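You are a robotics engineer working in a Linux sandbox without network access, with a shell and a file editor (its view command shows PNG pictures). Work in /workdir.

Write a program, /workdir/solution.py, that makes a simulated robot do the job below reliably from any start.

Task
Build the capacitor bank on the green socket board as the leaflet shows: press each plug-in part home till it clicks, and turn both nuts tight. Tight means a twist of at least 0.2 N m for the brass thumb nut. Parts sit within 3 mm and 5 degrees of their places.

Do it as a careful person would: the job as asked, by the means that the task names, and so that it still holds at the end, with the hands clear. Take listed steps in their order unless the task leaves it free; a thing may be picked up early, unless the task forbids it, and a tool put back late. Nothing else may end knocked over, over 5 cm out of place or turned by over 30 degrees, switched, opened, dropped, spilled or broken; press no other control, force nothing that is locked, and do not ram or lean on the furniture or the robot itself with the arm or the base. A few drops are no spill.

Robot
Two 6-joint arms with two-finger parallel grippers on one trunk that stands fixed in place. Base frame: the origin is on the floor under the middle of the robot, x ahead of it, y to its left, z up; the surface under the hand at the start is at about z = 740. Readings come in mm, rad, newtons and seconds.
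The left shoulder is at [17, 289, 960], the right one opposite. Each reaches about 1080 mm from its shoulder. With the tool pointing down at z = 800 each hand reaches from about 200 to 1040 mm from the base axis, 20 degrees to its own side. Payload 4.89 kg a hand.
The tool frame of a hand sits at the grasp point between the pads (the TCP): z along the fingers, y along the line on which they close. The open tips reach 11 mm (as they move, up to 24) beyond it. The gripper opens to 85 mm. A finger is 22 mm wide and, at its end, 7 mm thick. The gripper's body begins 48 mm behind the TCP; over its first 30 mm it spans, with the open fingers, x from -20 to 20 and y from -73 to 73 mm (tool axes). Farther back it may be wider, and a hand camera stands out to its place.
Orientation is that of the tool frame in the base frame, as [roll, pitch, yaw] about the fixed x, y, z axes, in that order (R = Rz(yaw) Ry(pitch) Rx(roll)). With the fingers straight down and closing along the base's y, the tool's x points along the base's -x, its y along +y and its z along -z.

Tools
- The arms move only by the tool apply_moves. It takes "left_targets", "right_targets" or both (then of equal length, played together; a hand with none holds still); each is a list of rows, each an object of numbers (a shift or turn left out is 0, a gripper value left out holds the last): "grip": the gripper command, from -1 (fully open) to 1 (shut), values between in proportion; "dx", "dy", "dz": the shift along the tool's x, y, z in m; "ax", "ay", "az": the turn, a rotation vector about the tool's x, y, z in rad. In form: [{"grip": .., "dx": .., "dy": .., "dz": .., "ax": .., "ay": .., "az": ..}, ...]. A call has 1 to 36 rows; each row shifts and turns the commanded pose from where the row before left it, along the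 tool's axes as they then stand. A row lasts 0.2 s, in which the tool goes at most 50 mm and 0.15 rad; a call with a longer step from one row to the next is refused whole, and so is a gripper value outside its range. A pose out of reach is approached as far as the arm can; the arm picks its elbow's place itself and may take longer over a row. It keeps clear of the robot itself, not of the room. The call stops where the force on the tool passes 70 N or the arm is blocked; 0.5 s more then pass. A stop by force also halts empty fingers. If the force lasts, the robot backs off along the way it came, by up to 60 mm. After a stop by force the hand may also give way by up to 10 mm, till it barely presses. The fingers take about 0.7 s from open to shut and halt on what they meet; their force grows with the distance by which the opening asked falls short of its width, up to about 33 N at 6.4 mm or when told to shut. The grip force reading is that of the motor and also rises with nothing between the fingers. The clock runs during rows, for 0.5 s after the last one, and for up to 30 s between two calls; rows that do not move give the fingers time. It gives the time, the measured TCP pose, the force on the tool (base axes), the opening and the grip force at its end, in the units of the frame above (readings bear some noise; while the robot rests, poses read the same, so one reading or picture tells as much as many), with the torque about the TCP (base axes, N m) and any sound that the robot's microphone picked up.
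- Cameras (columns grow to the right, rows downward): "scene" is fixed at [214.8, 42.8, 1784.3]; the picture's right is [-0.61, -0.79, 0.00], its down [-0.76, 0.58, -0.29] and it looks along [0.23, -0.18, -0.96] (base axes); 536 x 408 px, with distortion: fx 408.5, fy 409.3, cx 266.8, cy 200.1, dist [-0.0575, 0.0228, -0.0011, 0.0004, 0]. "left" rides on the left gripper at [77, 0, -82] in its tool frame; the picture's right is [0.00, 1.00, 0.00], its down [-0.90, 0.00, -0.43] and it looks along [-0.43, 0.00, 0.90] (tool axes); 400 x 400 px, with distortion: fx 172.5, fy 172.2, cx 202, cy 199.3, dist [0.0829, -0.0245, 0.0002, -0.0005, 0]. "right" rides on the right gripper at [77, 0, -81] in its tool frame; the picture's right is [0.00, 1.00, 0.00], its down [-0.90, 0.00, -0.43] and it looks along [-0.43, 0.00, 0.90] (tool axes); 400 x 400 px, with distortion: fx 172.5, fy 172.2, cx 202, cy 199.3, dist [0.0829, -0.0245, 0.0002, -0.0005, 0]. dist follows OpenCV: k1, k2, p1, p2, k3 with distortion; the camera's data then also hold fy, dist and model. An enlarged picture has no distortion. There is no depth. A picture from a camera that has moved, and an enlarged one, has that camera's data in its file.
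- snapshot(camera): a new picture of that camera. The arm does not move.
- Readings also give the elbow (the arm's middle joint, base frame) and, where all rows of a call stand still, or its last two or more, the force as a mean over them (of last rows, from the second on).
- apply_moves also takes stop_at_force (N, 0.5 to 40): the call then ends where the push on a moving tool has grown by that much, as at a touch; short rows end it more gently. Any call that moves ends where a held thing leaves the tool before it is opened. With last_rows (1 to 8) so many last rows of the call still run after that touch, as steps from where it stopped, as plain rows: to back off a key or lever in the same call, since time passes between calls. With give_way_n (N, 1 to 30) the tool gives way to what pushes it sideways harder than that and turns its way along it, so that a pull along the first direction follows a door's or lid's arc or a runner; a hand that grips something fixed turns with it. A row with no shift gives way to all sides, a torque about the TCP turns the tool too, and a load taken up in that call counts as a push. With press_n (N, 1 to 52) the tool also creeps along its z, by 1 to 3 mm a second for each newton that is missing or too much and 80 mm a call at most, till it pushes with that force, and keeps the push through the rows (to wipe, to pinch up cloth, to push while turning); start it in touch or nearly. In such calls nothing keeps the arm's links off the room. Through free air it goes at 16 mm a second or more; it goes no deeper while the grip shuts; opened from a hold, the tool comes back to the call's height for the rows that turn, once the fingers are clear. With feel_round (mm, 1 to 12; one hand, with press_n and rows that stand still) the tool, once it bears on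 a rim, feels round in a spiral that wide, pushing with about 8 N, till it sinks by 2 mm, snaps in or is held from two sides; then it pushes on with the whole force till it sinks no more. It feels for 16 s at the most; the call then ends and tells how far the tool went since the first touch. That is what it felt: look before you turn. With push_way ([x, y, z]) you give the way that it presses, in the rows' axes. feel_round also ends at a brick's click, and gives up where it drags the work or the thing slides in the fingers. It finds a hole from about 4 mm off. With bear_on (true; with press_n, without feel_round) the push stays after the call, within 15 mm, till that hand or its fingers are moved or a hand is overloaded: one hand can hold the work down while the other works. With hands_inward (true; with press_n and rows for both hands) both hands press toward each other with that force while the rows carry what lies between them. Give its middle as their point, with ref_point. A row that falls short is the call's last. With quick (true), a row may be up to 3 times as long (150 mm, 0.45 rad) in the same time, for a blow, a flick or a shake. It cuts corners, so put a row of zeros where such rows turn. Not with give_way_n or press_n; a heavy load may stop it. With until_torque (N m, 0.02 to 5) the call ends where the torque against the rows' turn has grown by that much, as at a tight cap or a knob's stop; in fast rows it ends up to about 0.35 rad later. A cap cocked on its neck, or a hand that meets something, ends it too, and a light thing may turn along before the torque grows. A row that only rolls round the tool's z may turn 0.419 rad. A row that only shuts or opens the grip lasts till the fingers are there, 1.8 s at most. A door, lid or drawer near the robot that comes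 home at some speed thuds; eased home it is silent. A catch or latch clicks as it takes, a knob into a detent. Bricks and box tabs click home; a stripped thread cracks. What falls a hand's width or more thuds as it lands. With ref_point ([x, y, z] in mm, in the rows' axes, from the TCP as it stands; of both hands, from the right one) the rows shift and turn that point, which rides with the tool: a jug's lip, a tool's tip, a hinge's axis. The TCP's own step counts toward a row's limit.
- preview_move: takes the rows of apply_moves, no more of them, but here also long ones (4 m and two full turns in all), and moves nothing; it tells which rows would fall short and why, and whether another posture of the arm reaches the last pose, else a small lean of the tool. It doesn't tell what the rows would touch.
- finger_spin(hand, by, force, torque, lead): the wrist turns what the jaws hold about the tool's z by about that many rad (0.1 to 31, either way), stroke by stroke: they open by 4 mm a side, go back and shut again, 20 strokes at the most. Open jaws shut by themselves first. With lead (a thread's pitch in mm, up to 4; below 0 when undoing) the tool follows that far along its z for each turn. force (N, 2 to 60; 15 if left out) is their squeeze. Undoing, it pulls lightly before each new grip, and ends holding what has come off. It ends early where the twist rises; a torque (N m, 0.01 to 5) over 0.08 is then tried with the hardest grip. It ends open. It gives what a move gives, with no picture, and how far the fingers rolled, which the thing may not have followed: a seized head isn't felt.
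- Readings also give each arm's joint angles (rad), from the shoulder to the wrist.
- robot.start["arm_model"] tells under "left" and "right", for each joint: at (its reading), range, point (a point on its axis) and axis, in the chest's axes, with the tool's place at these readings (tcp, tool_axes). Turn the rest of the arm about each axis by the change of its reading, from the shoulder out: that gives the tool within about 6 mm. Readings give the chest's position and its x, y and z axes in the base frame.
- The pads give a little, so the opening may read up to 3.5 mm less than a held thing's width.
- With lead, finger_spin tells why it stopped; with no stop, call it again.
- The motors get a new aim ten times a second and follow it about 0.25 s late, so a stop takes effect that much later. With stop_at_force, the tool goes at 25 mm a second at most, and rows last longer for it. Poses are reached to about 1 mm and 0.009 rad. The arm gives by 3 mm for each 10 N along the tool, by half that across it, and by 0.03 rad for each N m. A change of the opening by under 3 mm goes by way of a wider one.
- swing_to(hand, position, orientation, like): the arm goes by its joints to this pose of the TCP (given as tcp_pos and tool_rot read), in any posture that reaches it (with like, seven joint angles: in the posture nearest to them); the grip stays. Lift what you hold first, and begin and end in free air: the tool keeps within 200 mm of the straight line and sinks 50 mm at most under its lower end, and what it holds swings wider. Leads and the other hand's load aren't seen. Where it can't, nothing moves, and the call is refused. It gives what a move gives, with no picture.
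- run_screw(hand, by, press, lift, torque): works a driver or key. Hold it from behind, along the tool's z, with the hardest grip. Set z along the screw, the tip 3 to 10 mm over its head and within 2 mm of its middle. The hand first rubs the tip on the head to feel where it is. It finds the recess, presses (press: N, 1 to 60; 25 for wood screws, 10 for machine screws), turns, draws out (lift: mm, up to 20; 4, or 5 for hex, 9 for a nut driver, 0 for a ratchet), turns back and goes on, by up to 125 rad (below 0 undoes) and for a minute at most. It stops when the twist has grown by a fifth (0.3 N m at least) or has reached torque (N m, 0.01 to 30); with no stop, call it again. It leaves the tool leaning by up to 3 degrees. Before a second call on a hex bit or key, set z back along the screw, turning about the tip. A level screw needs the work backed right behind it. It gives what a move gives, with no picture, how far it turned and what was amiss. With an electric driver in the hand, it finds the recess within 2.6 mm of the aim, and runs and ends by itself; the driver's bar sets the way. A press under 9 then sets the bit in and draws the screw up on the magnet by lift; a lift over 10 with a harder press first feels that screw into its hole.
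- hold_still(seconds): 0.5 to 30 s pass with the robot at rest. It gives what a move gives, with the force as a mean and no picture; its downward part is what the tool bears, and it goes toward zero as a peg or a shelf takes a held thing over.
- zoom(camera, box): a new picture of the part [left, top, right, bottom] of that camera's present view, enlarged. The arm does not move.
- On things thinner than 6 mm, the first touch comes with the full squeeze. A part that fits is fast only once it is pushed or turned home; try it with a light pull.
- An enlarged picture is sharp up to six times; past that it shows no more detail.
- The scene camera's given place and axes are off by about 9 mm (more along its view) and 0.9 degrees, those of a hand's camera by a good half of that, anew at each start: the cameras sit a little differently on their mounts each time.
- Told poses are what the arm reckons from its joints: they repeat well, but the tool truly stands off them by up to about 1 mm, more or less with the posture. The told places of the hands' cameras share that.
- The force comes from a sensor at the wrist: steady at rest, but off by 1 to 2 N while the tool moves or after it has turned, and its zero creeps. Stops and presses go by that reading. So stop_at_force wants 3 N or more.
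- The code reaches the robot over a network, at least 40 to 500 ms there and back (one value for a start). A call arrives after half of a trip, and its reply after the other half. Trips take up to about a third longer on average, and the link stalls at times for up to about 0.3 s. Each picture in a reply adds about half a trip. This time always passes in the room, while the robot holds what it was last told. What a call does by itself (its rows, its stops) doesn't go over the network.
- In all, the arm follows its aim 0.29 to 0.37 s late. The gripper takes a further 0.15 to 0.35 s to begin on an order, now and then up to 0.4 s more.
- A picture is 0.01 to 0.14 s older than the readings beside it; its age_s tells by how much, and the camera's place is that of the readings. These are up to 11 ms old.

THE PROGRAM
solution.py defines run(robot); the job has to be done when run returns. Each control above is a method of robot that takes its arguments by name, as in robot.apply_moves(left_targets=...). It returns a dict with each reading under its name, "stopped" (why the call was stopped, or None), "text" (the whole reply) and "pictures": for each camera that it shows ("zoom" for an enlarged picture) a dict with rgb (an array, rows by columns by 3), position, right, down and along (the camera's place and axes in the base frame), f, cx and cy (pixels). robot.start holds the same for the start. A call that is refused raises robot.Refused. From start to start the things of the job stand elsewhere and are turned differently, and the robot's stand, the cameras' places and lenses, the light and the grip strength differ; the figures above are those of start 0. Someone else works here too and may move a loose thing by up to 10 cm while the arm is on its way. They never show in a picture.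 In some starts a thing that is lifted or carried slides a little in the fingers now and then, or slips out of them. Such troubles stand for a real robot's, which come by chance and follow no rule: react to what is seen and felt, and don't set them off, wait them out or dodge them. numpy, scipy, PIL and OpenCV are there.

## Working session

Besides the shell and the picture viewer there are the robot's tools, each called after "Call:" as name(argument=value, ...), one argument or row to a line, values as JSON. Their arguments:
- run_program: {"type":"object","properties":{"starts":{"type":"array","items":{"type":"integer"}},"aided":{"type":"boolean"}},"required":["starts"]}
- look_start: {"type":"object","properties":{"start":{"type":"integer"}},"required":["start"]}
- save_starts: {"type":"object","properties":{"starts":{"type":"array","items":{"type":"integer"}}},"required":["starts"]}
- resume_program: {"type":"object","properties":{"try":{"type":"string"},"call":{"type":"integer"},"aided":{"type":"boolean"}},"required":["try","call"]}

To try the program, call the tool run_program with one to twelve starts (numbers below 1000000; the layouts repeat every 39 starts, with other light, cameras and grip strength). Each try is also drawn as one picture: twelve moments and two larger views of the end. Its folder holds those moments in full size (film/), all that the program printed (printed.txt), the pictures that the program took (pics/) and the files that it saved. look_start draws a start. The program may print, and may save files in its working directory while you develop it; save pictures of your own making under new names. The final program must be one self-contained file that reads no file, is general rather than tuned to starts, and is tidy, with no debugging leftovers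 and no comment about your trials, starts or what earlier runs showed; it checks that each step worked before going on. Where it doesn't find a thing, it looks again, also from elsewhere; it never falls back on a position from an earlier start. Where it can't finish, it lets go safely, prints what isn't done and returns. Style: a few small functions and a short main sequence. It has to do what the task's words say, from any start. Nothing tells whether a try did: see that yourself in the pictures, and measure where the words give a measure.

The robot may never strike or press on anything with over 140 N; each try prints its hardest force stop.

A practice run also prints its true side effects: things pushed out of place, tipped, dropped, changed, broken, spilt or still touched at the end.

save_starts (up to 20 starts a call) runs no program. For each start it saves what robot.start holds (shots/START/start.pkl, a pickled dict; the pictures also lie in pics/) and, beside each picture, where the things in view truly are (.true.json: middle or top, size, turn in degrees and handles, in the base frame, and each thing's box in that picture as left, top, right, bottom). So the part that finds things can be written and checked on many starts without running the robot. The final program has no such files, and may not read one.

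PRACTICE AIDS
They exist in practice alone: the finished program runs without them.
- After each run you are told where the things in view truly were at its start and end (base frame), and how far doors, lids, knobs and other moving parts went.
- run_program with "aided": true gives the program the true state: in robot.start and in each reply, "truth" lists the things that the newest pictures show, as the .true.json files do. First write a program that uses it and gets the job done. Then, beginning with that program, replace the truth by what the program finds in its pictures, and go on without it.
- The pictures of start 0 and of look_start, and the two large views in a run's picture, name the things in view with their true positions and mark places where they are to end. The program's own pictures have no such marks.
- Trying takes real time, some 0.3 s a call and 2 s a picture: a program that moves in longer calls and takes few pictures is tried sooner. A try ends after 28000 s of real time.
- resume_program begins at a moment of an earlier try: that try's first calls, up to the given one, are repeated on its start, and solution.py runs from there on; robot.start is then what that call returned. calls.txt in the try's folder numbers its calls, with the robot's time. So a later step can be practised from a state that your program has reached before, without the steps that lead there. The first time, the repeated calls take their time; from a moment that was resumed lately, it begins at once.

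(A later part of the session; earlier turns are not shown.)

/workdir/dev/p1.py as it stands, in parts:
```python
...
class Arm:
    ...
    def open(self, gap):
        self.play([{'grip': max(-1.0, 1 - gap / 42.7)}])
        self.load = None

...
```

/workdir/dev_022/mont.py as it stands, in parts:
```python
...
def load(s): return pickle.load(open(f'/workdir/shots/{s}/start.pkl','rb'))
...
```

```bash
cd /workdir; cat dev/p4.py
```

```text
# ---------------------------------------------------------------- the bench

def square(centre, half):
    return np.array(centre) + corners((-half, -half, 0), (half, half, 0))


class Bench:
    """The arms, and what they have seen of the things on the table."""
    SLANTS = [(-55, 115, 225), (-55, -115, 225), (-125, 20, 225)]

    def __init__(self, robot):
        readings = dict(robot.start)
        self.arms = [Arm(robot, name, readings) for name in ('left', 'right')]
        self.board, self.leaflet, self.rest = None, None, None
        self.built, self.loose, self.views, self.retries = [], [], [], 0
        self.stations = itertools.cycle([(-30, 265, 185), (-10, 340, 235), (-75, 180, 235), (-50, 280, 235)])

    @property
    def signs(self):
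        return [] if self.leaflet is None else [(LEAFLET, self.leaflet), (CHART, self.board)]

    @property
    def fixed(self):
        return (self.signs + [(BOARD, self.board)] + [(BAR_REST, self.rest)] * (self.rest is not None)
                + [(kind, self.board @ place) for kind, place in self.built])

    def clear_of_signs(self, arm, tools):
        return all(shape.clearance(pose, self.signs) > 12 for tool in tools for shape, pose in arm.parts(tool))

    def way_out(self, part):
        """The shift that draws a part out from under a side edge of the leaflet; none if it lies in the open."""
        y = carry(inv(self.leaflet), part.centre)[1]
        under = abs(y) > 205 and part.kind.whole.clearance(part.pose, self.signs[:1]) < 2
        return frame(self.leaflet[:3, 1] * np.sign(y) * 22 * under)

    def travel(self, arm, goal):
        """Takes the hand up into free air and round the signs, to the goal or to right above it."""
        arm.move(arm.aloft(arm.tool))
        goal = arm.aloft(goal)
        if not self.clear_of_signs(arm, arm.path(goal, 30)):
            for pose in (arm.tool, goal):
                too_near = max(0, carry(inv(self.leaflet), pose[:3, 3])[0] + 120)
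                arm.move(frame(-too_near * self.leaflet[:3, 0]) @ pose)
        arm.move(goal)

    def park(self, arm):
        self.travel(arm, shift(450, arm.side * 400, TABLE + 260) @ DOWN)

    def make_way(self, arm):
        self.park(self.arms[arm is self.arms[0]])

    def arm_for(self, point):
        """The arm on this point's side, with the other out of its way."""
        arm = self.arms[int(point[1] < self.board[1, 3] / 2)]
        self.make_way(arm)
        return arm

    def survey(self):
        """Takes pictures of the whole table, each time from other places."""
        (back, out, half), self.views = next(self.stations), []
        for x, arm in itertools.product((770, 455), self.arms):
            self.travel(arm, arm.eye_at((x + back, arm.side * out, TABLE + 420)))
            arm.open(85)
            self.views += [arm.look(square((x, arm.side * y, TABLE), half)) for y in (115, 390)]

    def find_board(self):
        """Finds the board and the leaflet, and calibrates the cameras on the board's holes."""
        self.survey()
        for arm in self.arms:
            learn_table_tint(arm, self.views)
        rough, views = find_plate(self.views, (300, -400), (900, 400))[0], []
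        for arm in self.arms:
            self.make_way(arm)
            side = arm.side
            for offset, yaw, tilt in (((-70, 0, 300), 0, 0), ((-30, side * 70, 210), 0, 0), ((0, -90, 215), 85, 0),
                                      ((0, 90, 215), -85, 0), ((0, side * 170, 190), -side * 90, -35)):
                self.travel(arm, arm.eye_at(rough[:3, 3] + offset, yaw, tilt))
                views.append(arm.look(carry(rough, corners((-48, -82, 0), (45, 82, 0)))))
        self.board = calibrate(self.arms, views, rough)
        self.review()

    def follow_board(self):
        """Sees whether the board, which lies loose, has shifted."""
        arm = min(self.arms, key=lambda arm: (arm.load is not None, apart(arm.tool, self.board)[0]))
        self.make_way(arm)
        for half, offset in ((140, (10, 0, 250)), (260, (-40, 0, 400)), (140, (0, 20, 280))):
            middle = self.board[:3, 3]
            pose, score = find_plate([self.look_at(arm, middle, half, offset)], middle - 260, middle + 260)
            moved = norm(carry(pose, HOLES) - carry(self.board, HOLES), axis=1).max()
            if score > 0.5 and moved > 1.7:
                self.board = at_height(pose, middle[2])
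            if half < 200 and score > (0.35 if moved < 1.7 else 0.5):
                return
        raise Trouble('the board does not show clearly')

    def review(self):
        """Works out from the last survey where the leaflet and the loose parts are."""
        self.leaflet = find_leaflet(self.views, self.board)
        middle = self.board[:2, 3]
        self.take_stock(self.views, middle + (-390, -480), middle + (330, 420), KINDS)

    def look_round(self):
        self.survey()
        self.review()

    def take_stock(self, views, low, high, kinds):
        """Replaces what was known of the loose parts on this stretch by what the views show."""
        self.loose = [part for part in self.loose if part.kind not in kinds
                      or (part.centre[:2] < low).any() or (part.centre[:2] > high).any()]
        wanted = [kind for kind, _ in STEPS[len(self.built):]]
        sockets = [(kind, self.board @ place) for kind, place in STEPS if kind.pins]
        for view in views:
            view.in_front = self.signs[:1]
        for kind in filter(wanted.__contains__, kinds):
            look_alikes = sockets if kind in (SENSOR, RESISTOR) else []
            self.loose += find_parts(kind, views, low, high, self.fixed + self.others() + look_alikes)

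    def others(self, part=None):
        return [other.thing for other in self.loose if other is not part and other.sure]

    def look_at(self, arm, point, half, offset):
        """A picture of a spot, from this offset across the tool."""
        for back, yaw, flip in itertools.product((0, 40, 80), (0, -90, 90, -135, 135), (1, -1)):
            way = carry(turn('z', arm.side * yaw), np.multiply(offset, (1, arm.side * flip, 1)))
            tool = arm.eye_at(point + way + (-back, arm.side * back / 2, 0), arm.side * yaw)
            if arm.solve(tool) is not None and self.clear_of_signs(arm, [tool]):
                self.travel(arm, tool)
                return arm.look(square(point, half))
        raise Trouble(f'no view of {point.round()}')

    def look_twice(self, point, half):
        arm, slant = self.arm_for(point), self.SLANTS[self.retries % len(self.SLANTS)]
        return [self.look_at(arm, point, half, offset) for offset in ((-10, 0, 235), slant)]

    def inspect(self, rough):
        """Looks closely at where a part was seen. Returns the room round each part of its kind there."""
        kind, point = rough.kind, np.r_[rough.centre[:2], TABLE + 12]
        self.loose = [part for part in self.loose if part is not rough]
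        views = self.look_twice(point, 140 if kind is BAR else 115)
        self.take_stock(views, point[:2] - 80, point[:2] + 80, KINDS if kind is BAR else KINDS[1:])
        near = [part for part in self.loose if part.kind is kind and norm(part.centre[:2] - point[:2]) < 55]
        self.loose = [part for part in self.loose if part not in near or part.sure]
        near = [part for part in near if part.sure]
        if kind is BAR and near and self.rest is None and kind.lowest(near[0].pose) > TABLE + 7:
            self.rest = at_height(near[0].pose, TABLE + 10)
        return [Surroundings(part, self.fixed + self.others(part), views) for part in near]

    def candidates(self, kind, failed):
        """The loose parts of a kind: untried ones first, then those on the board, then the surest and the freest."""
        def promise(part):
            return (-(sum(norm(part.centre - tool[:3, 3]) < 40 for tool in failed) // 2),
                    part.sure and ground(part.centre, [(PLATE, self.board)]) > 0,
                    min(part.score, 0.85) * 200 + kind.clearance(part.pose, self.others(part)) + part.score)
        return sorted((part for part in self.loose if part.kind is kind), key=promise, reverse=True)

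    def free_spot(self, near):
        """A bare spot on the table in front of the board."""
        middle = self.board[:2, 3]
        plan = Plan(self.views, 'table', middle + (-280, -330), middle + (-50, 300), TABLE)
        things = self.fixed + [part.thing for part in self.loose]
        bare = (plan.values > 0.5) & ~within(plan.points + (0, 0, 6), things, 0)
        room = ndimage.distance_transform_edt(np.pad(ndimage.binary_closing(bare), 1))[1:-1, 1:-1] * plan.CELL
        merits = np.minimum(room, 75) - norm(plan.points[..., :2] - near[:2], axis=2) / 40
        return plan.points[np.unravel_index(merits.argmax(), merits.shape)]

    def lay_aside(self, arm):
        """Sets the part that a hand holds down on a bare spot, or the bar on its rest."""
        kind, grip = arm.load.kind, arm.load
        if kind is BAR and self.rest is not None:
            poses = [self.rest @ spin for spin in kind.spins]
        else:
            level, spot = levelled(kind, DOWN @ inv(grip.pose)), self.free_spot(arm.tool[:3, 3])
            poses = [kind.resting(turn('z', yaw) @ level, *spot[:2]) for yaw in range(0, 360, 45)]
        poses = [pose for pose in poses if arm.reaches(pose @ grip.pose, shift(z=110) @ pose @ grip.pose)]
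        if not poses:
            raise Trouble(f'there is no place for the {kind.name}')
        pose = min(poses, key=lambda pose: apart(pose @ grip.pose, DOWN)[1])
        self.make_way(arm)
        self.travel(arm, pose @ grip.pose)
        arm.feel(shift(z=-5) @ pose @ grip.pose, 4)
        arm.open(grip.width + 14)
        self.loose.append(Part(kind, pose, 1.0))
        arm.move(arm.aloft(arm.tool), 20)

    def empty_hands(self):
        """Lays aside what the hands hold, and looks for a part that has fallen."""
        for arm in self.arms:
            if not arm.load:
                continue
            arm.shut()
            if arm.gap > 8:
                self.lay_aside(arm)
            else:
                self.look_round()


# ---------------------------------------------------------------- handling one part

class Job(Planner):
    """Brings one part from the table to its seat."""

    def choose(self):
        """Finds a part that can be lifted; failing that, draws one clear or surveys the table anew."""
        hemmed_in = []
        for rough in self.bench.candidates(self.kind, self.failed)[:6]:
            rooms = self.bench.inspect(rough)
            picks = [pick for pick in map(self.pick, rooms) if pick]
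            if picks:
                return min(picks, key=lambda pick: pick.cost)
            hemmed_in += rooms
        for room in hemmed_in:
            plan = self.drag(room)
            if plan:
                self.draw_clear(room.part, *plan)
                raise Trouble(f'a {self.kind.name} was hemmed in and had to be drawn clear')
        self.bench.look_round()
        raise Trouble(f'no {self.kind.name} could be lifted')

    def draw_clear(self, part, arm, tool, way):
        self.bench.make_way(arm)
        arm.shut()
        self.bench.travel(arm, tool)
        if not arm.feel(shift(z=-6) @ tool, 4):
            arm.slide(way @ arm.tool, 2, press_n=8, push_way=(-arm.tool[2, :3]).tolist())
        arm.move(arm.aloft(arm.tool))
        arm.open(85)
        self.bench.loose = [Part(self.kind, way @ part.pose, part.score) if other is part else other
                            for other in self.bench.loose]

    def close_in(self, arm, tool):
        if not arm.feel(tool):
            arm.move(tool @ shift(z=-APPROACH))
            raise Trouble(f'the {arm.name} hand touched something on its way to the {self.kind.name}')

    def look_between(self, lookers, pose):
        """Pictures of the part at this pose, from hands whose fingers may hide some of it."""
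        region = carry(pose, self.kind.middle + corners(-self.kind.size / 2 - 12, self.kind.size / 2 + 12))
        views = [looker.look(region) for looker in lookers]
        for view in views:
            view.in_front = self.bench.signs[:1] + [(shape, looker.tool) for looker in lookers
                                                    for shape in (fingers(looker.gap), PALM)]
        return views

    def pick_up(self):
        """Lifts a part off the table and returns the arm that holds it."""
        _, arm, grip, play, part, views = self.choose()
        kind, gap = self.kind, grip.width + 2 * play
        self.failed.append(part.pose @ grip.pose)
        self.bench.make_way(arm)
        arm.open(gap)
        ready = part.pose @ grip.pose @ shift(z=-APPROACH)
        self.bench.travel(arm, ready)
        if not arm.feel(ready):
            raise Trouble(f'something is in the way above the {kind.name}')
        close, idle = self.look_between([arm], part.pose), arm.read('force')
        pose = refine(kind, part.pose, views + close, (2, 2, 2, 1, 1, 3), reaches=(3, 2, 2, 1.3, 1.3))
        if agreement(kind, pose, close) < 0.6:
            self.bench.look_round()
            raise Trouble(f'the {kind.name} is no longer where it was')
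        tool = pose @ grip.pose
        self.close_in(arm, shift(z=max(0, TABLE + 2 - fingers(grip.width).lowest(tool))) @ tool)
        arm.shut()
        if not arm.holds(grip.width) or not arm.lift(idle, self.bench.way_out(part)):
            arm.open(gap)
            raise Trouble(f'the fingers did not get hold of a loose {kind.name}')
        arm.load = grip
        self.bench.loose.remove(part)
        arm.move(arm.aloft(arm.tool), 20)
        self.measure(arm)
        self.failed.pop()
        return arm

    def measure(self, arm, *watchers):
        """Sees how the part really sits in the fingers, and returns its pose."""
        kind, expected = self.kind, arm.tool @ inv(arm.load.pose)
        if not arm.holds(arm.load.width):
            raise Trouble(f'the {kind.name} has slipped')
        views = self.look_between([arm, *watchers], expected)
        pose = fit_in_fingers(kind, expected, arm.tool, views)
        if agreement(kind, pose, views) < 0.55:
            raise Trouble(f'the {kind.name} does not show clearly in the fingers')
        arm.load = Grip(kind, inv(pose) @ arm.tool)
        return pose

    def hand_over(self, giver, route):
        """Passes the part to the other hand, unless it has shifted too far. Returns the arm that holds it."""
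        taker, grip = self.other(giver), route.grip
        self.bench.travel(giver, route.meeting @ giver.load.pose)
        taker.open(grip.width + 11)
        ready = giver.tool @ inv(giver.load.pose) @ grip.pose
        self.bench.travel(taker, ready @ shift(z=-90))
        leaving = taker
        try:
            taker.move(ready @ shift(z=-APPROACH - 10), 20)
            tool = self.measure(giver, taker) @ grip.pose
            if can_share(giver.load, grip, spare=False) and apart(tool, ready)[1] < 15:
                taker.move(tool @ shift(z=-APPROACH))
                self.close_in(taker, tool)
                taker.shut()
                if taker.holds(grip.width):
                    taker.load, leaving = grip, giver
                leaving.open((leaving.load or grip).width + 10)
                leaving.move(leaving.tool @ shift(z=-APPROACH - 10), 10)
                self.measure(self.other(leaving), leaving)
        finally:
            leaving.move(leaving.tool @ shift(z=-45))
            self.bench.park(leaving)
        return self.other(leaving)

    def set_in(self, arm):
        """Lowers the part on to its seat and presses it home. Tells whether it went in."""
        kind, tool = self.kind, self.seated(arm, arm.load)
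        if tool is not None:
            self.bench.make_way(arm)
            self.bench.travel(arm, tool)
            self.measure(arm)
            tool = self.seated(arm, arm.load)
        if tool is None:
            return False
        arm.move(arm.aloft(tool))
        idle = arm.read('force')
        if arm.feel(shift(z=kind.entry + 2) @ tool):
            clicked = arm.press(16, 4) if kind.pins else arm.press(9, 3)
            if kind.pins and not clicked and (arm.tool - tool)[2, 3] < 6:
                clicked = arm.press(28, 1)
            across, high = norm((arm.tool - tool)[:2, 3]), (arm.tool - tool)[2, 3]
            if clicked if kind.pins else across < 4 and high < (9.7 if kind is NUT else 3.5):
                return True
        if not arm.lift(idle):
            return True
        arm.move(arm.aloft(arm.tool), 10)
        self.bench.follow_board()
        return False

    def tighten(self, arm):
        """Runs the nut down its stud, then twists it till it has twice borne more than the 0.2 N m asked for."""
        arm.load, borne = None, 0
        if not any(arm.spin(by=31, lead=1, torque=0.08) for _ in range(4)):
            raise Trouble('the thumb nut does not run down its stud')
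        for torque in [0.3] * 4 + [0.25] * 3 + [0.22] * 6:   # weak fingers slip before the higher twists
            borne += arm.spin(by=4, lead=0.1, torque=torque, force=60)
            if borne == 2:
                return
        raise Trouble('the thumb nut does not get tight')

    def let_go(self, arm, width):
        """Leaves the part in its seat and checks that it sits there."""
        arm.open(width + 9)
        arm.move(shift(z=APPROACH) @ arm.tool, 12)
        views = self.look_between([arm], self.seat)
        pose = refine(self.kind, self.seat, views, (1, 1, 3, 2, 2, 2), reaches=(3, 3, 2, 1.3, 1.3))
        if agreement(self.kind, pose, views) < 0.55 or apart(pose, self.seat)[0] > 3.5:
            raise Trouble(f'the {self.kind.name} is not in its seat')

    def deliver(self):
        """Takes a part from the table to its seat and makes it fast there."""
        arm, misses = self.pick_up(), 0
        for _ in range(6):
            route = self.route(arm, arm.load)
            if route.grip is None or misses == 2:
                break
            if route.meeting is not None:
                arm = self.hand_over(arm, route)
            elif self.set_in(arm):
                width = arm.load.width
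                if self.kind is NUT:
                    self.tighten(arm)
                return self.let_go(arm, width)
            else:
                misses += 1
        raise Trouble(f'the {self.kind.name} needs a better grip')

    def occupant(self):
        """The pose of a part that stands in the seat already, or None."""
        kind = self.kind
        views = self.bench.look_twice(kind.centre(self.seat), 130 if kind is BAR else 60)
        fits = [refine(kind, shift(z=z) @ self.seat, views, (2, 2, 6, 3, 3, 3)) for z in (0, 7)]
        part = max((Part(kind, fit, likeness(kind, fit, views)) for fit in fits), key=lambda part: part.score)
        off = (part.pose - self.seat)[:3, 3]
        return part.pose if part.sure and norm(off[:2]) < 3 and -3 < off[2] < kind.entry else None

    def make_fast(self, pose):
        """Presses a part home with shut fingertips, or tightens a nut, that stands in its seat."""
        kind, arm = self.kind, self.bench.arm_for(pose[:3, 3])
        gap, height = (26, 4) if kind is NUT else (0, kind.size[2])
        tool = frame(carry(pose, (0, 0, height))) @ DOWN @ shift(z=-tip(gap))
        arm.open(gap + 10 * (kind is NUT))
        self.bench.travel(arm, tool)
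        if kind is NUT:
            self.close_in(arm, tool)
            self.tighten(arm)
        elif arm.feel(shift(z=-4) @ tool, 4):
            raise Trouble(f'there is no {kind.name} in the seat')
        else:
            arm.press(25, 1)
        arm.move(shift(z=3) @ arm.tool)
        self.let_go(arm, 50)

    def attempt(self):
        self.bench.empty_hands()
        self.bench.follow_board()
        pose = self.occupant() if self.bench.retries else None
        if pose is None:
            self.deliver()
        else:
            self.make_fast(pose)
        self.bench.built.append((self.kind, self.place))


# ---------------------------------------------------------------- the job

def persist(bench, step, tries):
    """Tries a step till it works. A picture that shows too little to fit a part to is a trouble like any other."""
    for count in range(tries):
        bench.retries = count
        try:
            return step()
        except (Trouble, ValueError, cv2.error) as trouble:
            print(f'Trouble: {trouble}.')
    raise Trouble('a step has failed too often')


def run(robot):
    bench = Bench(robot)
    with contextlib.suppress(Trouble):
        persist(bench, bench.find_board, 4)
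        for kind, place in STEPS:
            persist(bench, Job(bench, kind, place).attempt, 16)
    for step in [bench.empty_hands] + [functools.partial(bench.park, arm) for arm in bench.arms]:
        with contextlib.suppress(Trouble):
            persist(bench, step, 2)
    left = [kind.name for kind, _ in STEPS[len(bench.built):]]
    print('Not fitted: ' + ', '.join(left) if left else 'The capacitor bank is built.')
```

```bash
cd /workdir; cat dev/dbg.py dev/mk.sh dev/ed.py dev/g.sh dev/s.py dev/load.py; ls runs | tail -5; df -h /workdir | tail -1
```

```text
# ================= DEV ONLY
import pickle, time, traceback, resource
_f=open('log.txt','w'); _S={'truth':None,'t':0,'n':0}; _M=[]
def L(*a): print('%5.0f #%d'%(_S['t'],_S['n']),*a,file=_f,flush=True)
np.set_printoptions(precision=1,suppress=True,linewidth=200)
class _Spy:
    def __init__(s,r): s.r=r; s.start=r.start; s.Refused=r.Refused
    def __getattr__(s,n):
        def f(**k):
            r=getattr(s.r,n)(**k); _S['n']+=1; _S['t']=r.get('t',_S['t'])
            if n=='zoom': _S['truth']=r.get('truth'); _S['pic']=r['pictures']['zoom']
            if n!='zoom' and (r.get('stopped') or r.get('heard') or 'feel_round' in k or 'until_torque' in k or n=='finger_spin'):
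                h=k.get('hand') or ('left' if 'left_targets' in k else 'right')
                L('  CALL',n,h[0],{a:b for a,b in k.items() if 'targets' not in a and a not in('push_way','hand')},'stop:',str(r.get('stopped')).split('hand): ')[-1][:60],'heard:',r.get('heard'),'tcp',r.get(h+'_tcp_pos'),'F',r.get(h+'_force'),'gap',r.get(h+'_grip_width'),[l[:70] for l in r['text'].split('\n') if ('rolled' in l or 'felt' in l or 'first touch' in l) and 'stopped' not in l])
            return r
        return f
def _truth(kind,pose):
    tr=_S['truth']; tr=tr['things'] if isinstance(tr,dict) else tr
    c=kind.whole.centre(pose); c=c+(0 if not kind.pins else 0)
    T=[t for t in tr or [] if kind.name in t['name']]
    if not T: return ''
    t=min(T,key=lambda t:norm(t['centre']-c))
    if norm(t['centre']-c)>25: return ''
    return 'err %s tilt %.1f/%s'%(c-t['centre'],np.degrees(np.arccos(np.clip(pose[2,2],-1,1))),t.get('tilt'))
def _desc(g):
    m=carry(inv(g.pose),g.kind.middle); return 'w%d lean%.1f u%.1f d%.1f a%d'%(g.width,g.lean,m[0],tip(g.width)-m[2],g.area)
_look=Arm.look; _V=[]
def _look2(s,p):
    v=_look(s,p); v.raw=dict(_S['pic']); _V.append(v); return v
Arm.look=_look2
def _keep(tag,kind,pose,views,**k):
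    _M.append(dict(tag=tag,t=_S['t'],kind=kind.name,pose=pose,truth=_S['truth'],views=[dict(pic=v.raw,camera=v.camera,tint=v.arm.table_tint,arm=v.arm.name,tool=frame(v.arm.offset)@v.told,front=[(round(2*sh.bodies[0].vertices[:,1].min()),p) for sh,p in v.in_front if sh not in (PALM,LEAFLET)]) for v in views],**k))
def _wrap(cls,name,after):
    old=getattr(cls,name)
    def new(s,*a,**k):
        if name in('attempt',): _V.clear()
        n0=len(_V); before=[x.load for x in s.arms]
        try: r=old(s,*a,**k)
        except Trouble as e:
            if not getattr(e,'told',0): L('TROUBLE in',name,e,'gaps',[x.gap for x in s.arms]); e.told=1
            if name=='measure' and _V[n0:] and a[0].load: _keep('lost',s.kind,a[0].tool@inv(a[0].load.pose),_V[n0:])
            raise
        except Exception as e:
            if not getattr(e,'told',0): L('EXCEPTION in',name,traceback.format_exc()[-700:]); e.told=1
            raise
        after(s,r,a,_V[n0:],before); return r
    setattr(cls,name,new)
def _m(s,r,a,V,b):
    old=b[s.arms.index(a[0])]; exp=a[0].tool@inv(old.pose); d=inv(a[0].tool)@r@inv(exp)@a[0].tool
    L(' measure',a[0].name[0],len(V),_desc(a[0].load),'moved',a[0].tool[:3,:3].T@(s.kind.centre(r)-s.kind.centre(exp)),'%.1f'%np.degrees(twist(np.eye(4),d)[1]),'ag %.2f'%agreement(s.kind,r,V),'gap %.1f'%a[0].read('grip_width'),_truth(s.kind,r))
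    _keep('measure',s.kind,r,V,expected=exp)
_wrap(Job,'measure',_m)
def _c(s,r,a,V,b):
    ro=s.route(r.arm,r.grip); t=r.part.pose@r.grip.pose
    L('PICK',s.kind.name,r.part.centre,'sc %.2f'%r.part.score,r.arm.name[0],_desc(r.grip),'tilt %.0f play'%np.degrees(np.arccos(min(1,-t[2,2]))),r.play,'c%.1f'%r.cost,'->',('aside' if ro.grip is None else 'direct' if ro.meeting is None else _desc(ro.grip)))
_wrap(Job,'choose',_c)
def _i(s,r,a,V,b):
    L(' inspect',a[0].kind.name,a[0].centre,'%.2f'%a[0].score,[(x.part.centre.round().tolist(),round(float(x.part.score),2),_truth(x.part.kind,x.part.pose)) for x in r])
    _keep('inspect',a[0].kind,r[0].part.pose if r else a[0].pose,V)
_wrap(Bench,'inspect',_i)
_wrap(Bench,'review',lambda s,r,a,V,b:_keep('survey',BAR,s.board,s.views,loose=[(p.kind.name,p.pose,p.score) for p in s.loose],built=len(s.built),leaflet=s.leaflet) or L('STOCK board',s.board[:3,3],'leaflet',s.leaflet[:2,3],[(p.kind.name.split()[-1][:3],*p.centre[:2].round().astype(int).tolist(),round(float(p.score),2)) for p in s.loose]))
def _s(s,r,a,V,b): L(' set_in',r,'at',(a[0].tool@inv(a[0].load.pose)-s.seat)[:3,3])
_wrap(Job,'set_in',_s)
_wrap(Job,'occupant',lambda s,r,a,V,b:(L(' occupant',None if r is None else (r-s.seat)[:3,3]),_keep('occupant',s.kind,s.seat if r is None else r,V)))
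_fp=find_plate
def find_plate(views,low,high):
    p,s=_fp(views,low,high); tr=_S['truth']; tr=(tr['things'] if isinstance(tr,dict) else tr) or []
    L(' plate',p[:2,3],'%.2f yaw %.2f'%(s,np.degrees(np.arctan2(p[1,0],p[0,0]))),[(t['centre'][:2],t['yaw']) for t in tr if 'board' in t['name']]); return p,s
def _tr(tag):
    tr=_S['truth']; tr=(tr['things'] if isinstance(tr,dict) else tr) or []
_wrap(Bench,'lay_aside',lambda s,r,a,V,b:L(' done lay_aside'))
_wrap(Bench,'find_board',lambda *a:None)
for _n in ('hand_over','draw_clear','pick_up','tighten','let_go','attempt','make_fast'): _wrap(Job,_n,lambda s,r,a,V,b,_n=_n:L(' done',_n) if _n not in('pick_up','attempt','let_go') else None)
_ag=agreement
def agreement(kind,pose,views):
    r=_ag(kind,pose,views); import sys; who=sys._getframe(1).f_code.co_name
    if who in('pick_up','let_go'):
        loc=sys._getframe(1).f_locals; ref=loc['part'].pose if who=='pick_up' else loc['self'].seat
        L(' ',who,'ag %.2f'%r,'moved',kind.centre(pose)-kind.centre(ref),'%.1f'%apart(pose,ref)[1],_truth(kind,pose)); _keep(who,kind,pose,views)
    return r
_run=run
def run(robot):
    t=time.time()
    try: _run(_Spy(robot))
    except Exception: L(traceback.format_exc()); print(traceback.format_exc()[-600:])
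    pickle.dump(_M,open('m.pkl','wb')); L('END real %.0f'%(time.time()-t),'rss',resource.getrusage(resource.RUSAGE_SELF).ru_maxrss//1000)
#!/bin/bash
cd /workdir; cat dev/p1.py dev/p2.py dev/p3.py dev/p4.py "$@" > solution.py; python -m py_compile solution.py; wc -l solution.py
def sub(f,a,b):
    f='/workdir/dev/'+f+'.py'; s=open(f).read(); assert s.count(a)==1,(f,a,s.count(a)); open(f,'w').write(s.replace(a,b))
#!/bin/bash
# g.sh run t0 t1 : log lines in a time span
awk -v a=$2 -v b=$3 '$1+0>=a && $1+0<=b' /workdir/runs/$1*/log.txt | sed 's/CALL apply_moves//; s/it sank and bears again, or is held from two sides; the comm/SANK/; s/the force on the tool changed by as much as was asked; the c/TOUCH/; s/the \(left\|right\) tool went//; s/capacitor/cap/g' | cut -c1-${4:-200}
# usage: s.py run cols size t1 t2 ... : overlays of kept fits at those times
exec(open('/workdir/dev/load.py').read())
cols=int(sys.argv[1]); sc=float(sys.argv[2]); ims=[]
for a in sys.argv[3:]:
    if '_' in a: M=mload(a); continue
    m=min(M,key=lambda m:abs(m['t']-float(a)))
    for v in mviews(m):
        im=overlay(v,[(KK[m['kind']],m['pose'])],scale=2); im=cv2.resize(im,None,fx=sc/2,fy=sc/2,interpolation=cv2.INTER_AREA)
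        ims.append(cv2.putText(im,'%s %.0f'%(m['tag'],m['t']),(3,14),0,.5,(0,0,255),1))
mont(ims,cols)
import sys,pickle,glob,time,warnings
for p in ('p1','p2','p3'):
    try: exec(compile(open(f'/workdir/dev/{p}.py').read(),p,'exec'))
    except FileNotFoundError: pass
np.set_printoptions(precision=2,suppress=True,linewidth=170)
def files(): 
    d={}
    for f in sorted(glob.glob('/workdir/runs/*/data.pkl')): d[int(f.split('start')[1].split('/')[0])]=f
    return dict(sorted(d.items()))
def load(f,cal=True):
    D=pickle.load(open(f,'rb')); arms={n:Arm(None,n,D['start']) for n in('left','right')}
    for e in D['log']:
        v=View(arms[e['arm']],e['pic']); v.told=e['told']; e['view']=v
    D['arms']=list(arms.values()); D['V']=lambda tag:[e['view'] for e in D['log'] if e['tag']==tag]
    for a in D['arms']: learn_table_tint(a,D['V']('survey'))
    if cal:
        b,s=Plan(D['V']('survey'),'green',(300,-400),(900,400),TABLE+10).best(60,120,np.arange(-30,31,2),10)
        D['rough']=(b,s); D['board']=calibrate(D['arms'],D['V']('board'),at_height(b,SOCKET_TOP))
        D['leaflet']=find_leaflet(D['V']('wide')+[D['V']('survey')[i] for i in (0,2)],D['board'])
    return D
def overlay(view,items,size=None,centre=None,scale=3):
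    im=view.rgb.clip(0,255).astype(np.uint8)[:,:,::-1]
    o=np.zeros(2)
    if size:
        c=view.project(centre); h=size/2/view.pixel(centre); o=c-h; scale=scale*100/(2*h); n=int(2*h*scale+.5)
    else: n=400*scale
    im=cv2.warpAffine(im,np.array([[scale,0,-o[0]*scale],[0,scale,-o[1]*scale]]),(n,n),flags=cv2.INTER_CUBIC)
    for kind,pose in items:
        p,a,w,ol=visible_edges(kind,pose,view)
        for u,k in zip((view.project(p)-o)*scale,ol): cv2.circle(im,tuple(np.clip(u,-999,9999).round().astype(int)),1,(255,0,255) if k else (255,255,0),-1)
        for pin in kind.pins:
            u=(view.project(carry(pose,pin.vertices.mean(0)-[0,0,4]))-o)*scale; cv2.circle(im,tuple(np.clip(u,-999,9999).round().astype(int)),3,(0,0,255),1)
    return im
def mont(ims,cols,name='a'):
    H=max(i.shape[0] for i in ims); W=max(i.shape[1] for i in ims); rows=(len(ims)+cols-1)//cols
    M=np.zeros((rows*H,cols*W,3),np.uint8)
    for k,i in enumerate(ims): M[k//cols*H:k//cols*H+i.shape[0],k%cols*W:k%cols*W+i.shape[1]]=i
    cv2.imwrite(f'/workdir/view/{name}.png',M)
KN={'yellow tank capacitor':CAPACITOR,'blue current sensor':SENSOR,'white bleeder resistor':RESISTOR,'red clamp bar':BAR,'brass thumb nut':NUT}
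KK={k.name:k for k in KINDS}
class FakeArm:
    def __init__(s,d): s.told=d['camera']; s.offset=np.zeros(3); s.mount=np.eye(4); s.table_tint=d['tint']; s.name=d['arm']
def mviews(m):
    V=[]
    for d in m['views']:
        v=View(FakeArm(d),d['pic']); v.in_front=[(s,p) for w,p in d['front'] for s in (fingers(w),PALM)]; v.tool=d['tool']; V.append(v)
    return V
def mload(run): return pickle.load(open(glob.glob(f'/workdir/runs/{run}*/m.pkl')[0],'rb'))
def mtruth(m,pose=None):
    kind=KK[m['kind']]; tr=m['truth']; tr=tr['things'] if isinstance(tr,dict) else tr
    c=kind.whole.centre(m['pose'] if pose is None else pose); T=[t for t in tr or [] if kind.name in t['name'] and norm(t['centre']-c)<25]
    return min(T,key=lambda t:norm(t['centre']-c)) if T else None
026_start31
026_start35
026_start55
026_start7
026_start8
/dev/vda        252G  6.2G   76G   8% /
```

```bash
cd /workdir; ls runs/026_start25 runs/026_start25/film; grep -n "stop: the force\|passes\|70 N\|TROUBLE\|blocked" runs/026_start25/log.txt | cut -c1-260 | head -20; cat runs/026_start25/printed.txt
```

```text
runs/026_start25:
calls.txt
film
film.png
log.txt
m.pkl
pics
printed.txt
solution.py

runs/026_start25/film:
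00_0s.png
01_34s.png
02_91s.png
03_135s.png
04_194s.png
05_282s.png
06_432s.png
07_594s.png
08_792s.png
09_926s.png
10_1130s.png
11_1374s.png
20:  216 #112 TROUBLE in pick_up the capacitor is no longer where it was gaps [85, 85]
23:  263 #125   CALL apply_moves l {} stop: the force on the tool passed its limit at 96 N (the readings heard: None tcp [923.0, 236.4, 920.2] F [-3.0, 3.8, 7.2] gap 86.0 []
24:  263 #125 TROUBLE in inspect the left hand did not get through (stopped in row 2 (left hand): the force on the tool passed its limit at 96 N (the readings are from after the stop); the commanded pose is now the measured one) gaps [86, 85]
76:  613 #322 TROUBLE in choose no capacitor could be lifted gaps [85, 85]
Trouble: the capacitor is no longer where it was.
Trouble: the left hand did not get through (stopped in row 2 (left hand): the force on the tool passed its limit at 96 N (the readings are from after the stop); the commanded pose is now the measured one).
Trouble: no capacitor could be lifted.
The capacitor bank is built.
```

View /workdir/start0/pics/000_scene.png

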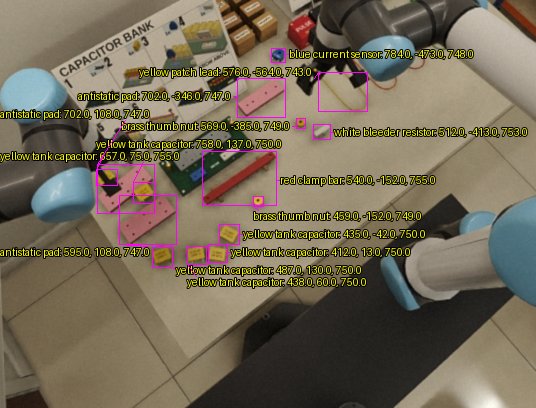

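View /workdir/runs/026_start25/film.png

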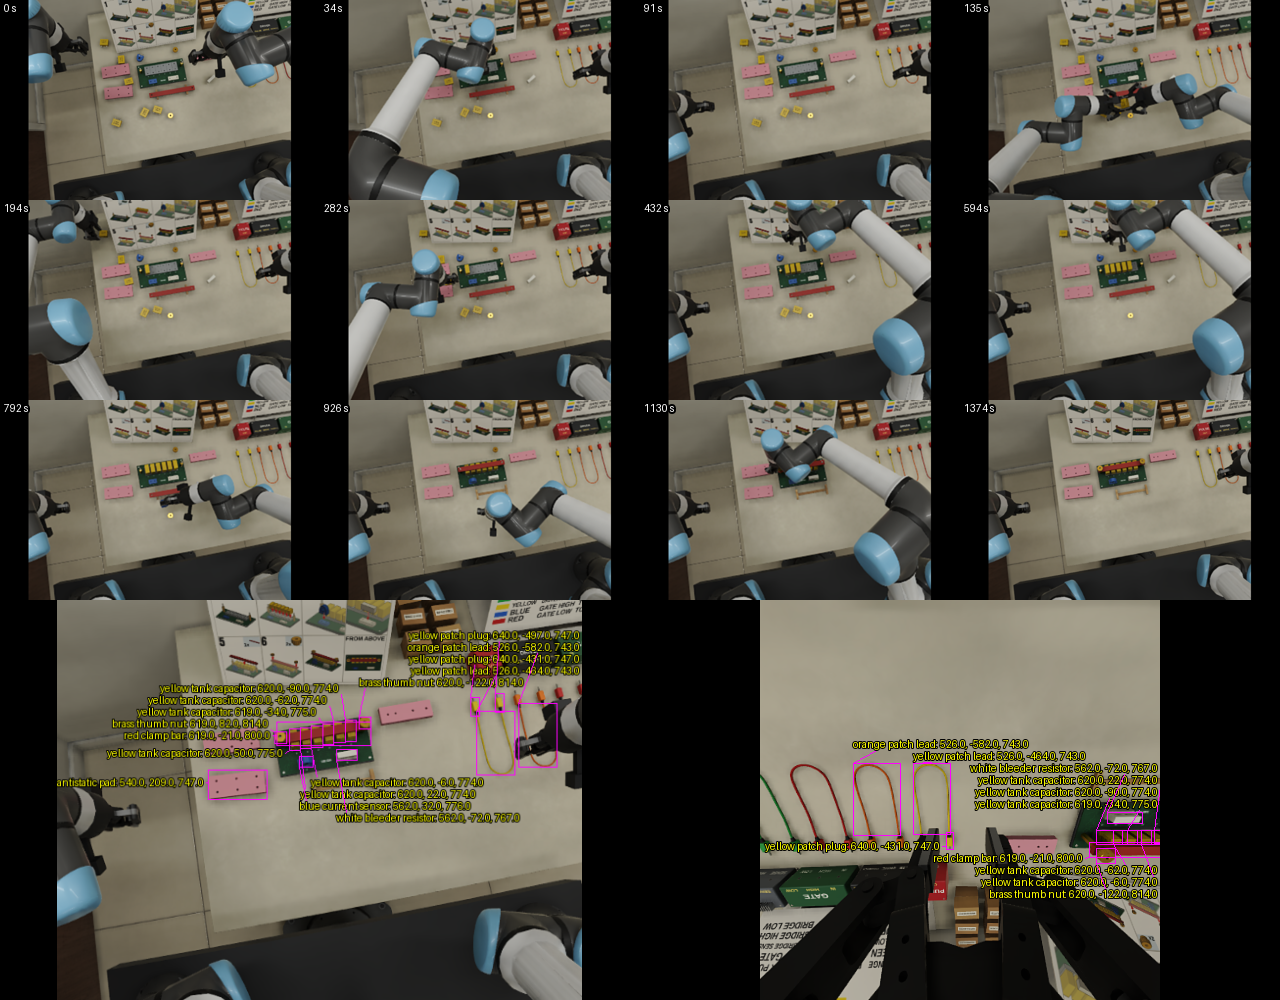

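```bash
cd /workdir; sed -n 14,34p runs/026_start25/log.txt | cut -c1-330; sed -n 120,128p runs/026_start25/calls.txt | cut -c1-400; ls runs/026_start25/pics | head -80 | tr '\n' ' '
```

```text
  163 #80   let_go ag 1.00 moved [ 0.6 -0.   0.5] 0.6 err [ 0.5 -0.4 -0.4] tilt 0.6/1
  170 #84  plate [599.9 -19.4] 0.94 yaw -0.13 [([600.0, -20.0], -90.0)]
  180 #89  inspect capacitor [812.6 245.8 750.5] 1.00 [([814.0, 245.0, 749.0], 0.97, 'err [-0.4 -0.2 -1. ] tilt 90.0/90')]
  180 #89 PICK capacitor [813.5 245.  749. ] sc 0.97 l w32 lean90.0 u8.0 d0.0 a136 tilt 15 play 5 c9.1 -> aside
  192 #94   pick_up ag 0.00 moved [-0. -0.  0.] 0.1 
  216 #112 STOCK board [599.9 -20.4 762.1] leaflet [748.9 -22.4] [('bar', 495, -52, 0.99), ('cap', 864, 242, 0.97), ('cap', 419, 34, 0.96), ('cap', 417, 98, 0.96), ('cap', 584, 150, 0.92), ('cap', 704, 171, 0.91), ('sen', 696, 77, 0.96), ('nut', 380, -22, 1.0), ('nut', 709, -110, 1.0), ('nut', 636, -429, 0.94), ('nut', 637, -500
  216 #112 TROUBLE in pick_up the capacitor is no longer where it was gaps [85, 85]
  243 #115  plate [599.1 -20.3] 0.94 yaw 0.04 [([600.0, -20.0], -90.0)]
  253 #120  occupant None
  263 #125   CALL apply_moves l {} stop: the force on the tool passed its limit at 96 N (the readings heard: None tcp [923.0, 236.4, 920.2] F [-3.0, 3.8, 7.2] gap 86.0 []
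  263 #125 TROUBLE in inspect the left hand did not get through (stopped in row 2 (left hand): the force on the tool passed its limit at 96 N (the readings are from after the stop); the commanded pose is now the measured one) gaps [86, 85]
  272 #131  plate [599.7 -20.1] 0.95 yaw 0.08 [([600.0, -20.0], -90.0)]
  277 #136  occupant None
  282 #140  inspect capacitor [584.3 150.1 748.4] 0.92 [([584.0, 150.0, 750.0], 0.91, 'err [-0.9 -0.4  0. ] tilt 90.0/90')]
  282 #140 PICK capacitor [584.1 150.3 750. ] sc 0.91 l w42 lean90.0 u15.0 d3.0 a120 tilt 0 play 5 c5.5 -> w42 lean0.0 u0.0 d0.0 a256
  291 #144   pick_up ag 0.85 moved [ 0.2 -0.   0.2] 0.2 err [-0.7 -0.4  0.2] tilt 90.1/90
  300 #149  measure l 1 w42 lean90.0 u14.9 d3.1 a144 moved [-0.1 -0.1 -0.1] -0.0 ag 0.98 gap 42.1 err [-0.3  0.4 -0.6] tilt 89.7/90
  311 #155  measure l 2 w42 lean90.0 u14.7 d3.1 a144 moved [-0.2 -0.1 -0. ] 0.0 ag 0.98 gap 42.1 err [0.6 0.2 0.3] tilt 45.2/46
  323 #162  measure r 2 w42 lean0.0 u-0.1 d-0.1 a280 moved [-0.1 -0.1  0.1] -0.0 ag 0.97 gap 42.1 err [ 0.5  0.2 -0.1] tilt 45.2/46
  330 #164  done hand_over
  333 #167  measure r 1 w42 lean0.0 u-0.1 d-0.1 a280 moved [-0. -0. -0.] 0.0 ag 0.96 gap 42.1 err [-0.1  0.2 -0.2] tilt 0.2/1
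120 252.9 s zoom
121 254.4 s apply_moves
122 256.6 s apply_moves
123 259.2 s apply_moves
124 261.7 s apply_moves
125 262.9 s apply_moves
126 264.3 s apply_moves
127 266.8 s apply_moves
128 268.1 s apply_moves
000_left.json 000_left.png 000_right.json 000_right.png 000_scene.json 000_scene.png 003_zoom.json 003_zoom.png 004_zoom.json 004_zoom.png 008_zoom.json 008_zoom.png 009_zoom.json 009_zoom.png 013_zoom.json 013_zoom.png 014_zoom.json 014_zoom.png 017_zoom.json 017_zoom.png 018_zoom.json 018_zoom.png 023_zoom.json 023_zoom.png 025_zoom.json 025_zoom.png 028_zoom.json 028_zoom.png 031_zoom.json 031_zoom.png 033_zoom.json 033_zoom.png 037_zoom.json 037_zoom.png 040_zoom.json 040_zoom.png 042_zoom.json 042_zoom.png 045_zoom.json 045_zoom.png 048_zoom.json 048_zoom.png 052_zoom.json 052_zoom.png 056_zoom.json 056_zoom.png 058_zoom.json 058_zoom.png 065_zoom.json 065_zoom.png 071_zoom.json 071_zoom.png 078_zoom.json 078_zoom.png 079_zoom.json 079_zoom.png 086_zoom.json 086_zoom.png 087_zoom.json 087_zoom.png 093_zoom.json 093_zoom.png 100_zoom.json 100_zoom.png 105_zoom.json 105_zoom.png 109_zoom.json 109_zoom.png 111_zoom.json 111_zoom.png 117_zoom.json 117_zoom.png 122_zoom.json 122_zoom.png 123_zoom.json 123_zoom.png 128_zoom.json 128_zoom.png 129_zoom.json 129_zoom.png 
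```

```bash
cd /workdir; python - <<'E'
import cv2,json,numpy as np
ims=[]
for n in ('003','004','086','087','100','105'):
    im=cv2.imread(f'runs/026_start25/pics/{n}_zoom.png'); j=json.load(open(f'runs/026_start25/pics/{n}_zoom.json'))
    R=np.array([j['right'],j['down'],j['along']]); p=np.array(j['position'])
    for x,c in ((980,(0,0,255)),(1000,(0,255,0)),(1020,(255,0,0))):
        pts=np.array([(x,y,740) for y in range(-600,500,20)]); s=(pts-p)@R.T; s=s[s[:,2]>10]
        u=s[:,:2]/s[:,2:]*j['f']+(j['cx'],j['cy'])
        for q in u:
            if abs(q).max()<2000: cv2.circle(im,tuple(q.round().astype(int)),1,c,-1)
    ims.append(im)
cv2.imwrite('view/a.png',np.vstack([np.hstack(ims[:3]),np.hstack(ims[3:])]))
E
```

```text
(no output)
```

View /workdir/view/a.png

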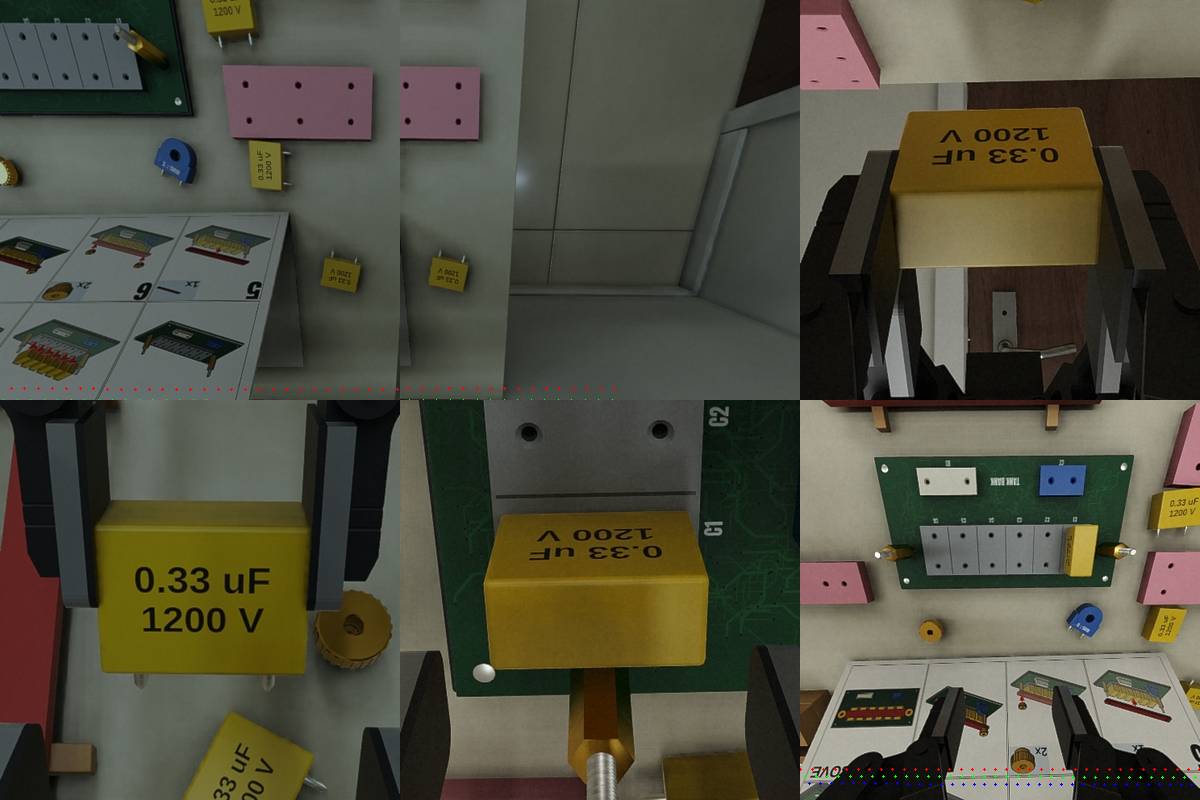

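```bash
cd /workdir; python - <<'E'
import cv2,json,numpy as np,glob,re
ims=[]
for d in sorted(glob.glob('runs/026_*')):
    f=sorted(glob.glob(d+'/pics/*_zoom.png'))[1]
    im=cv2.imread(f); j=json.load(open(f[:-3]+'json'))
    b=[l for l in open(d+'/log.txt') if 'STOCK' in l][0]; bx,by=[float(x) for x in re.search(r'board \[\s*(\S+)\s+(\S+)',b).groups()]
    im=np.clip(im*(120/im.mean()),0,255).astype(np.uint8)
    R=np.array([j['right'],j['down'],j['along']]); p=np.array(j['position'])
    for x,z,c in ((bx+395,0,(0,0,255)),(bx+395,740,(0,255,0))):
        pts=np.array([(x,y,z) for y in range(-600,1500,30)]); s=(pts-p)@R.T; s=s[s[:,2]>10]
        u=s[:,:2]/s[:,2:]*j['f']+(j['cx'],j['cy'])
        for q in u:
            if abs(q).max()<2000: cv2.circle(im,tuple(q.round().astype(int)),2,c,-1)
    ims.append(cv2.putText(cv2.resize(im,(300,300),interpolation=cv2.INTER_AREA),'%s %.0f %.0f'%(d[9:],bx,by),(3,14),0,.5,(0,0,255),1))
cv2.imwrite('view/a.png',np.vstack([np.hstack(ims[i:i+4]) for i in (0,4,8)]))
E
```

```text
(no output)
```

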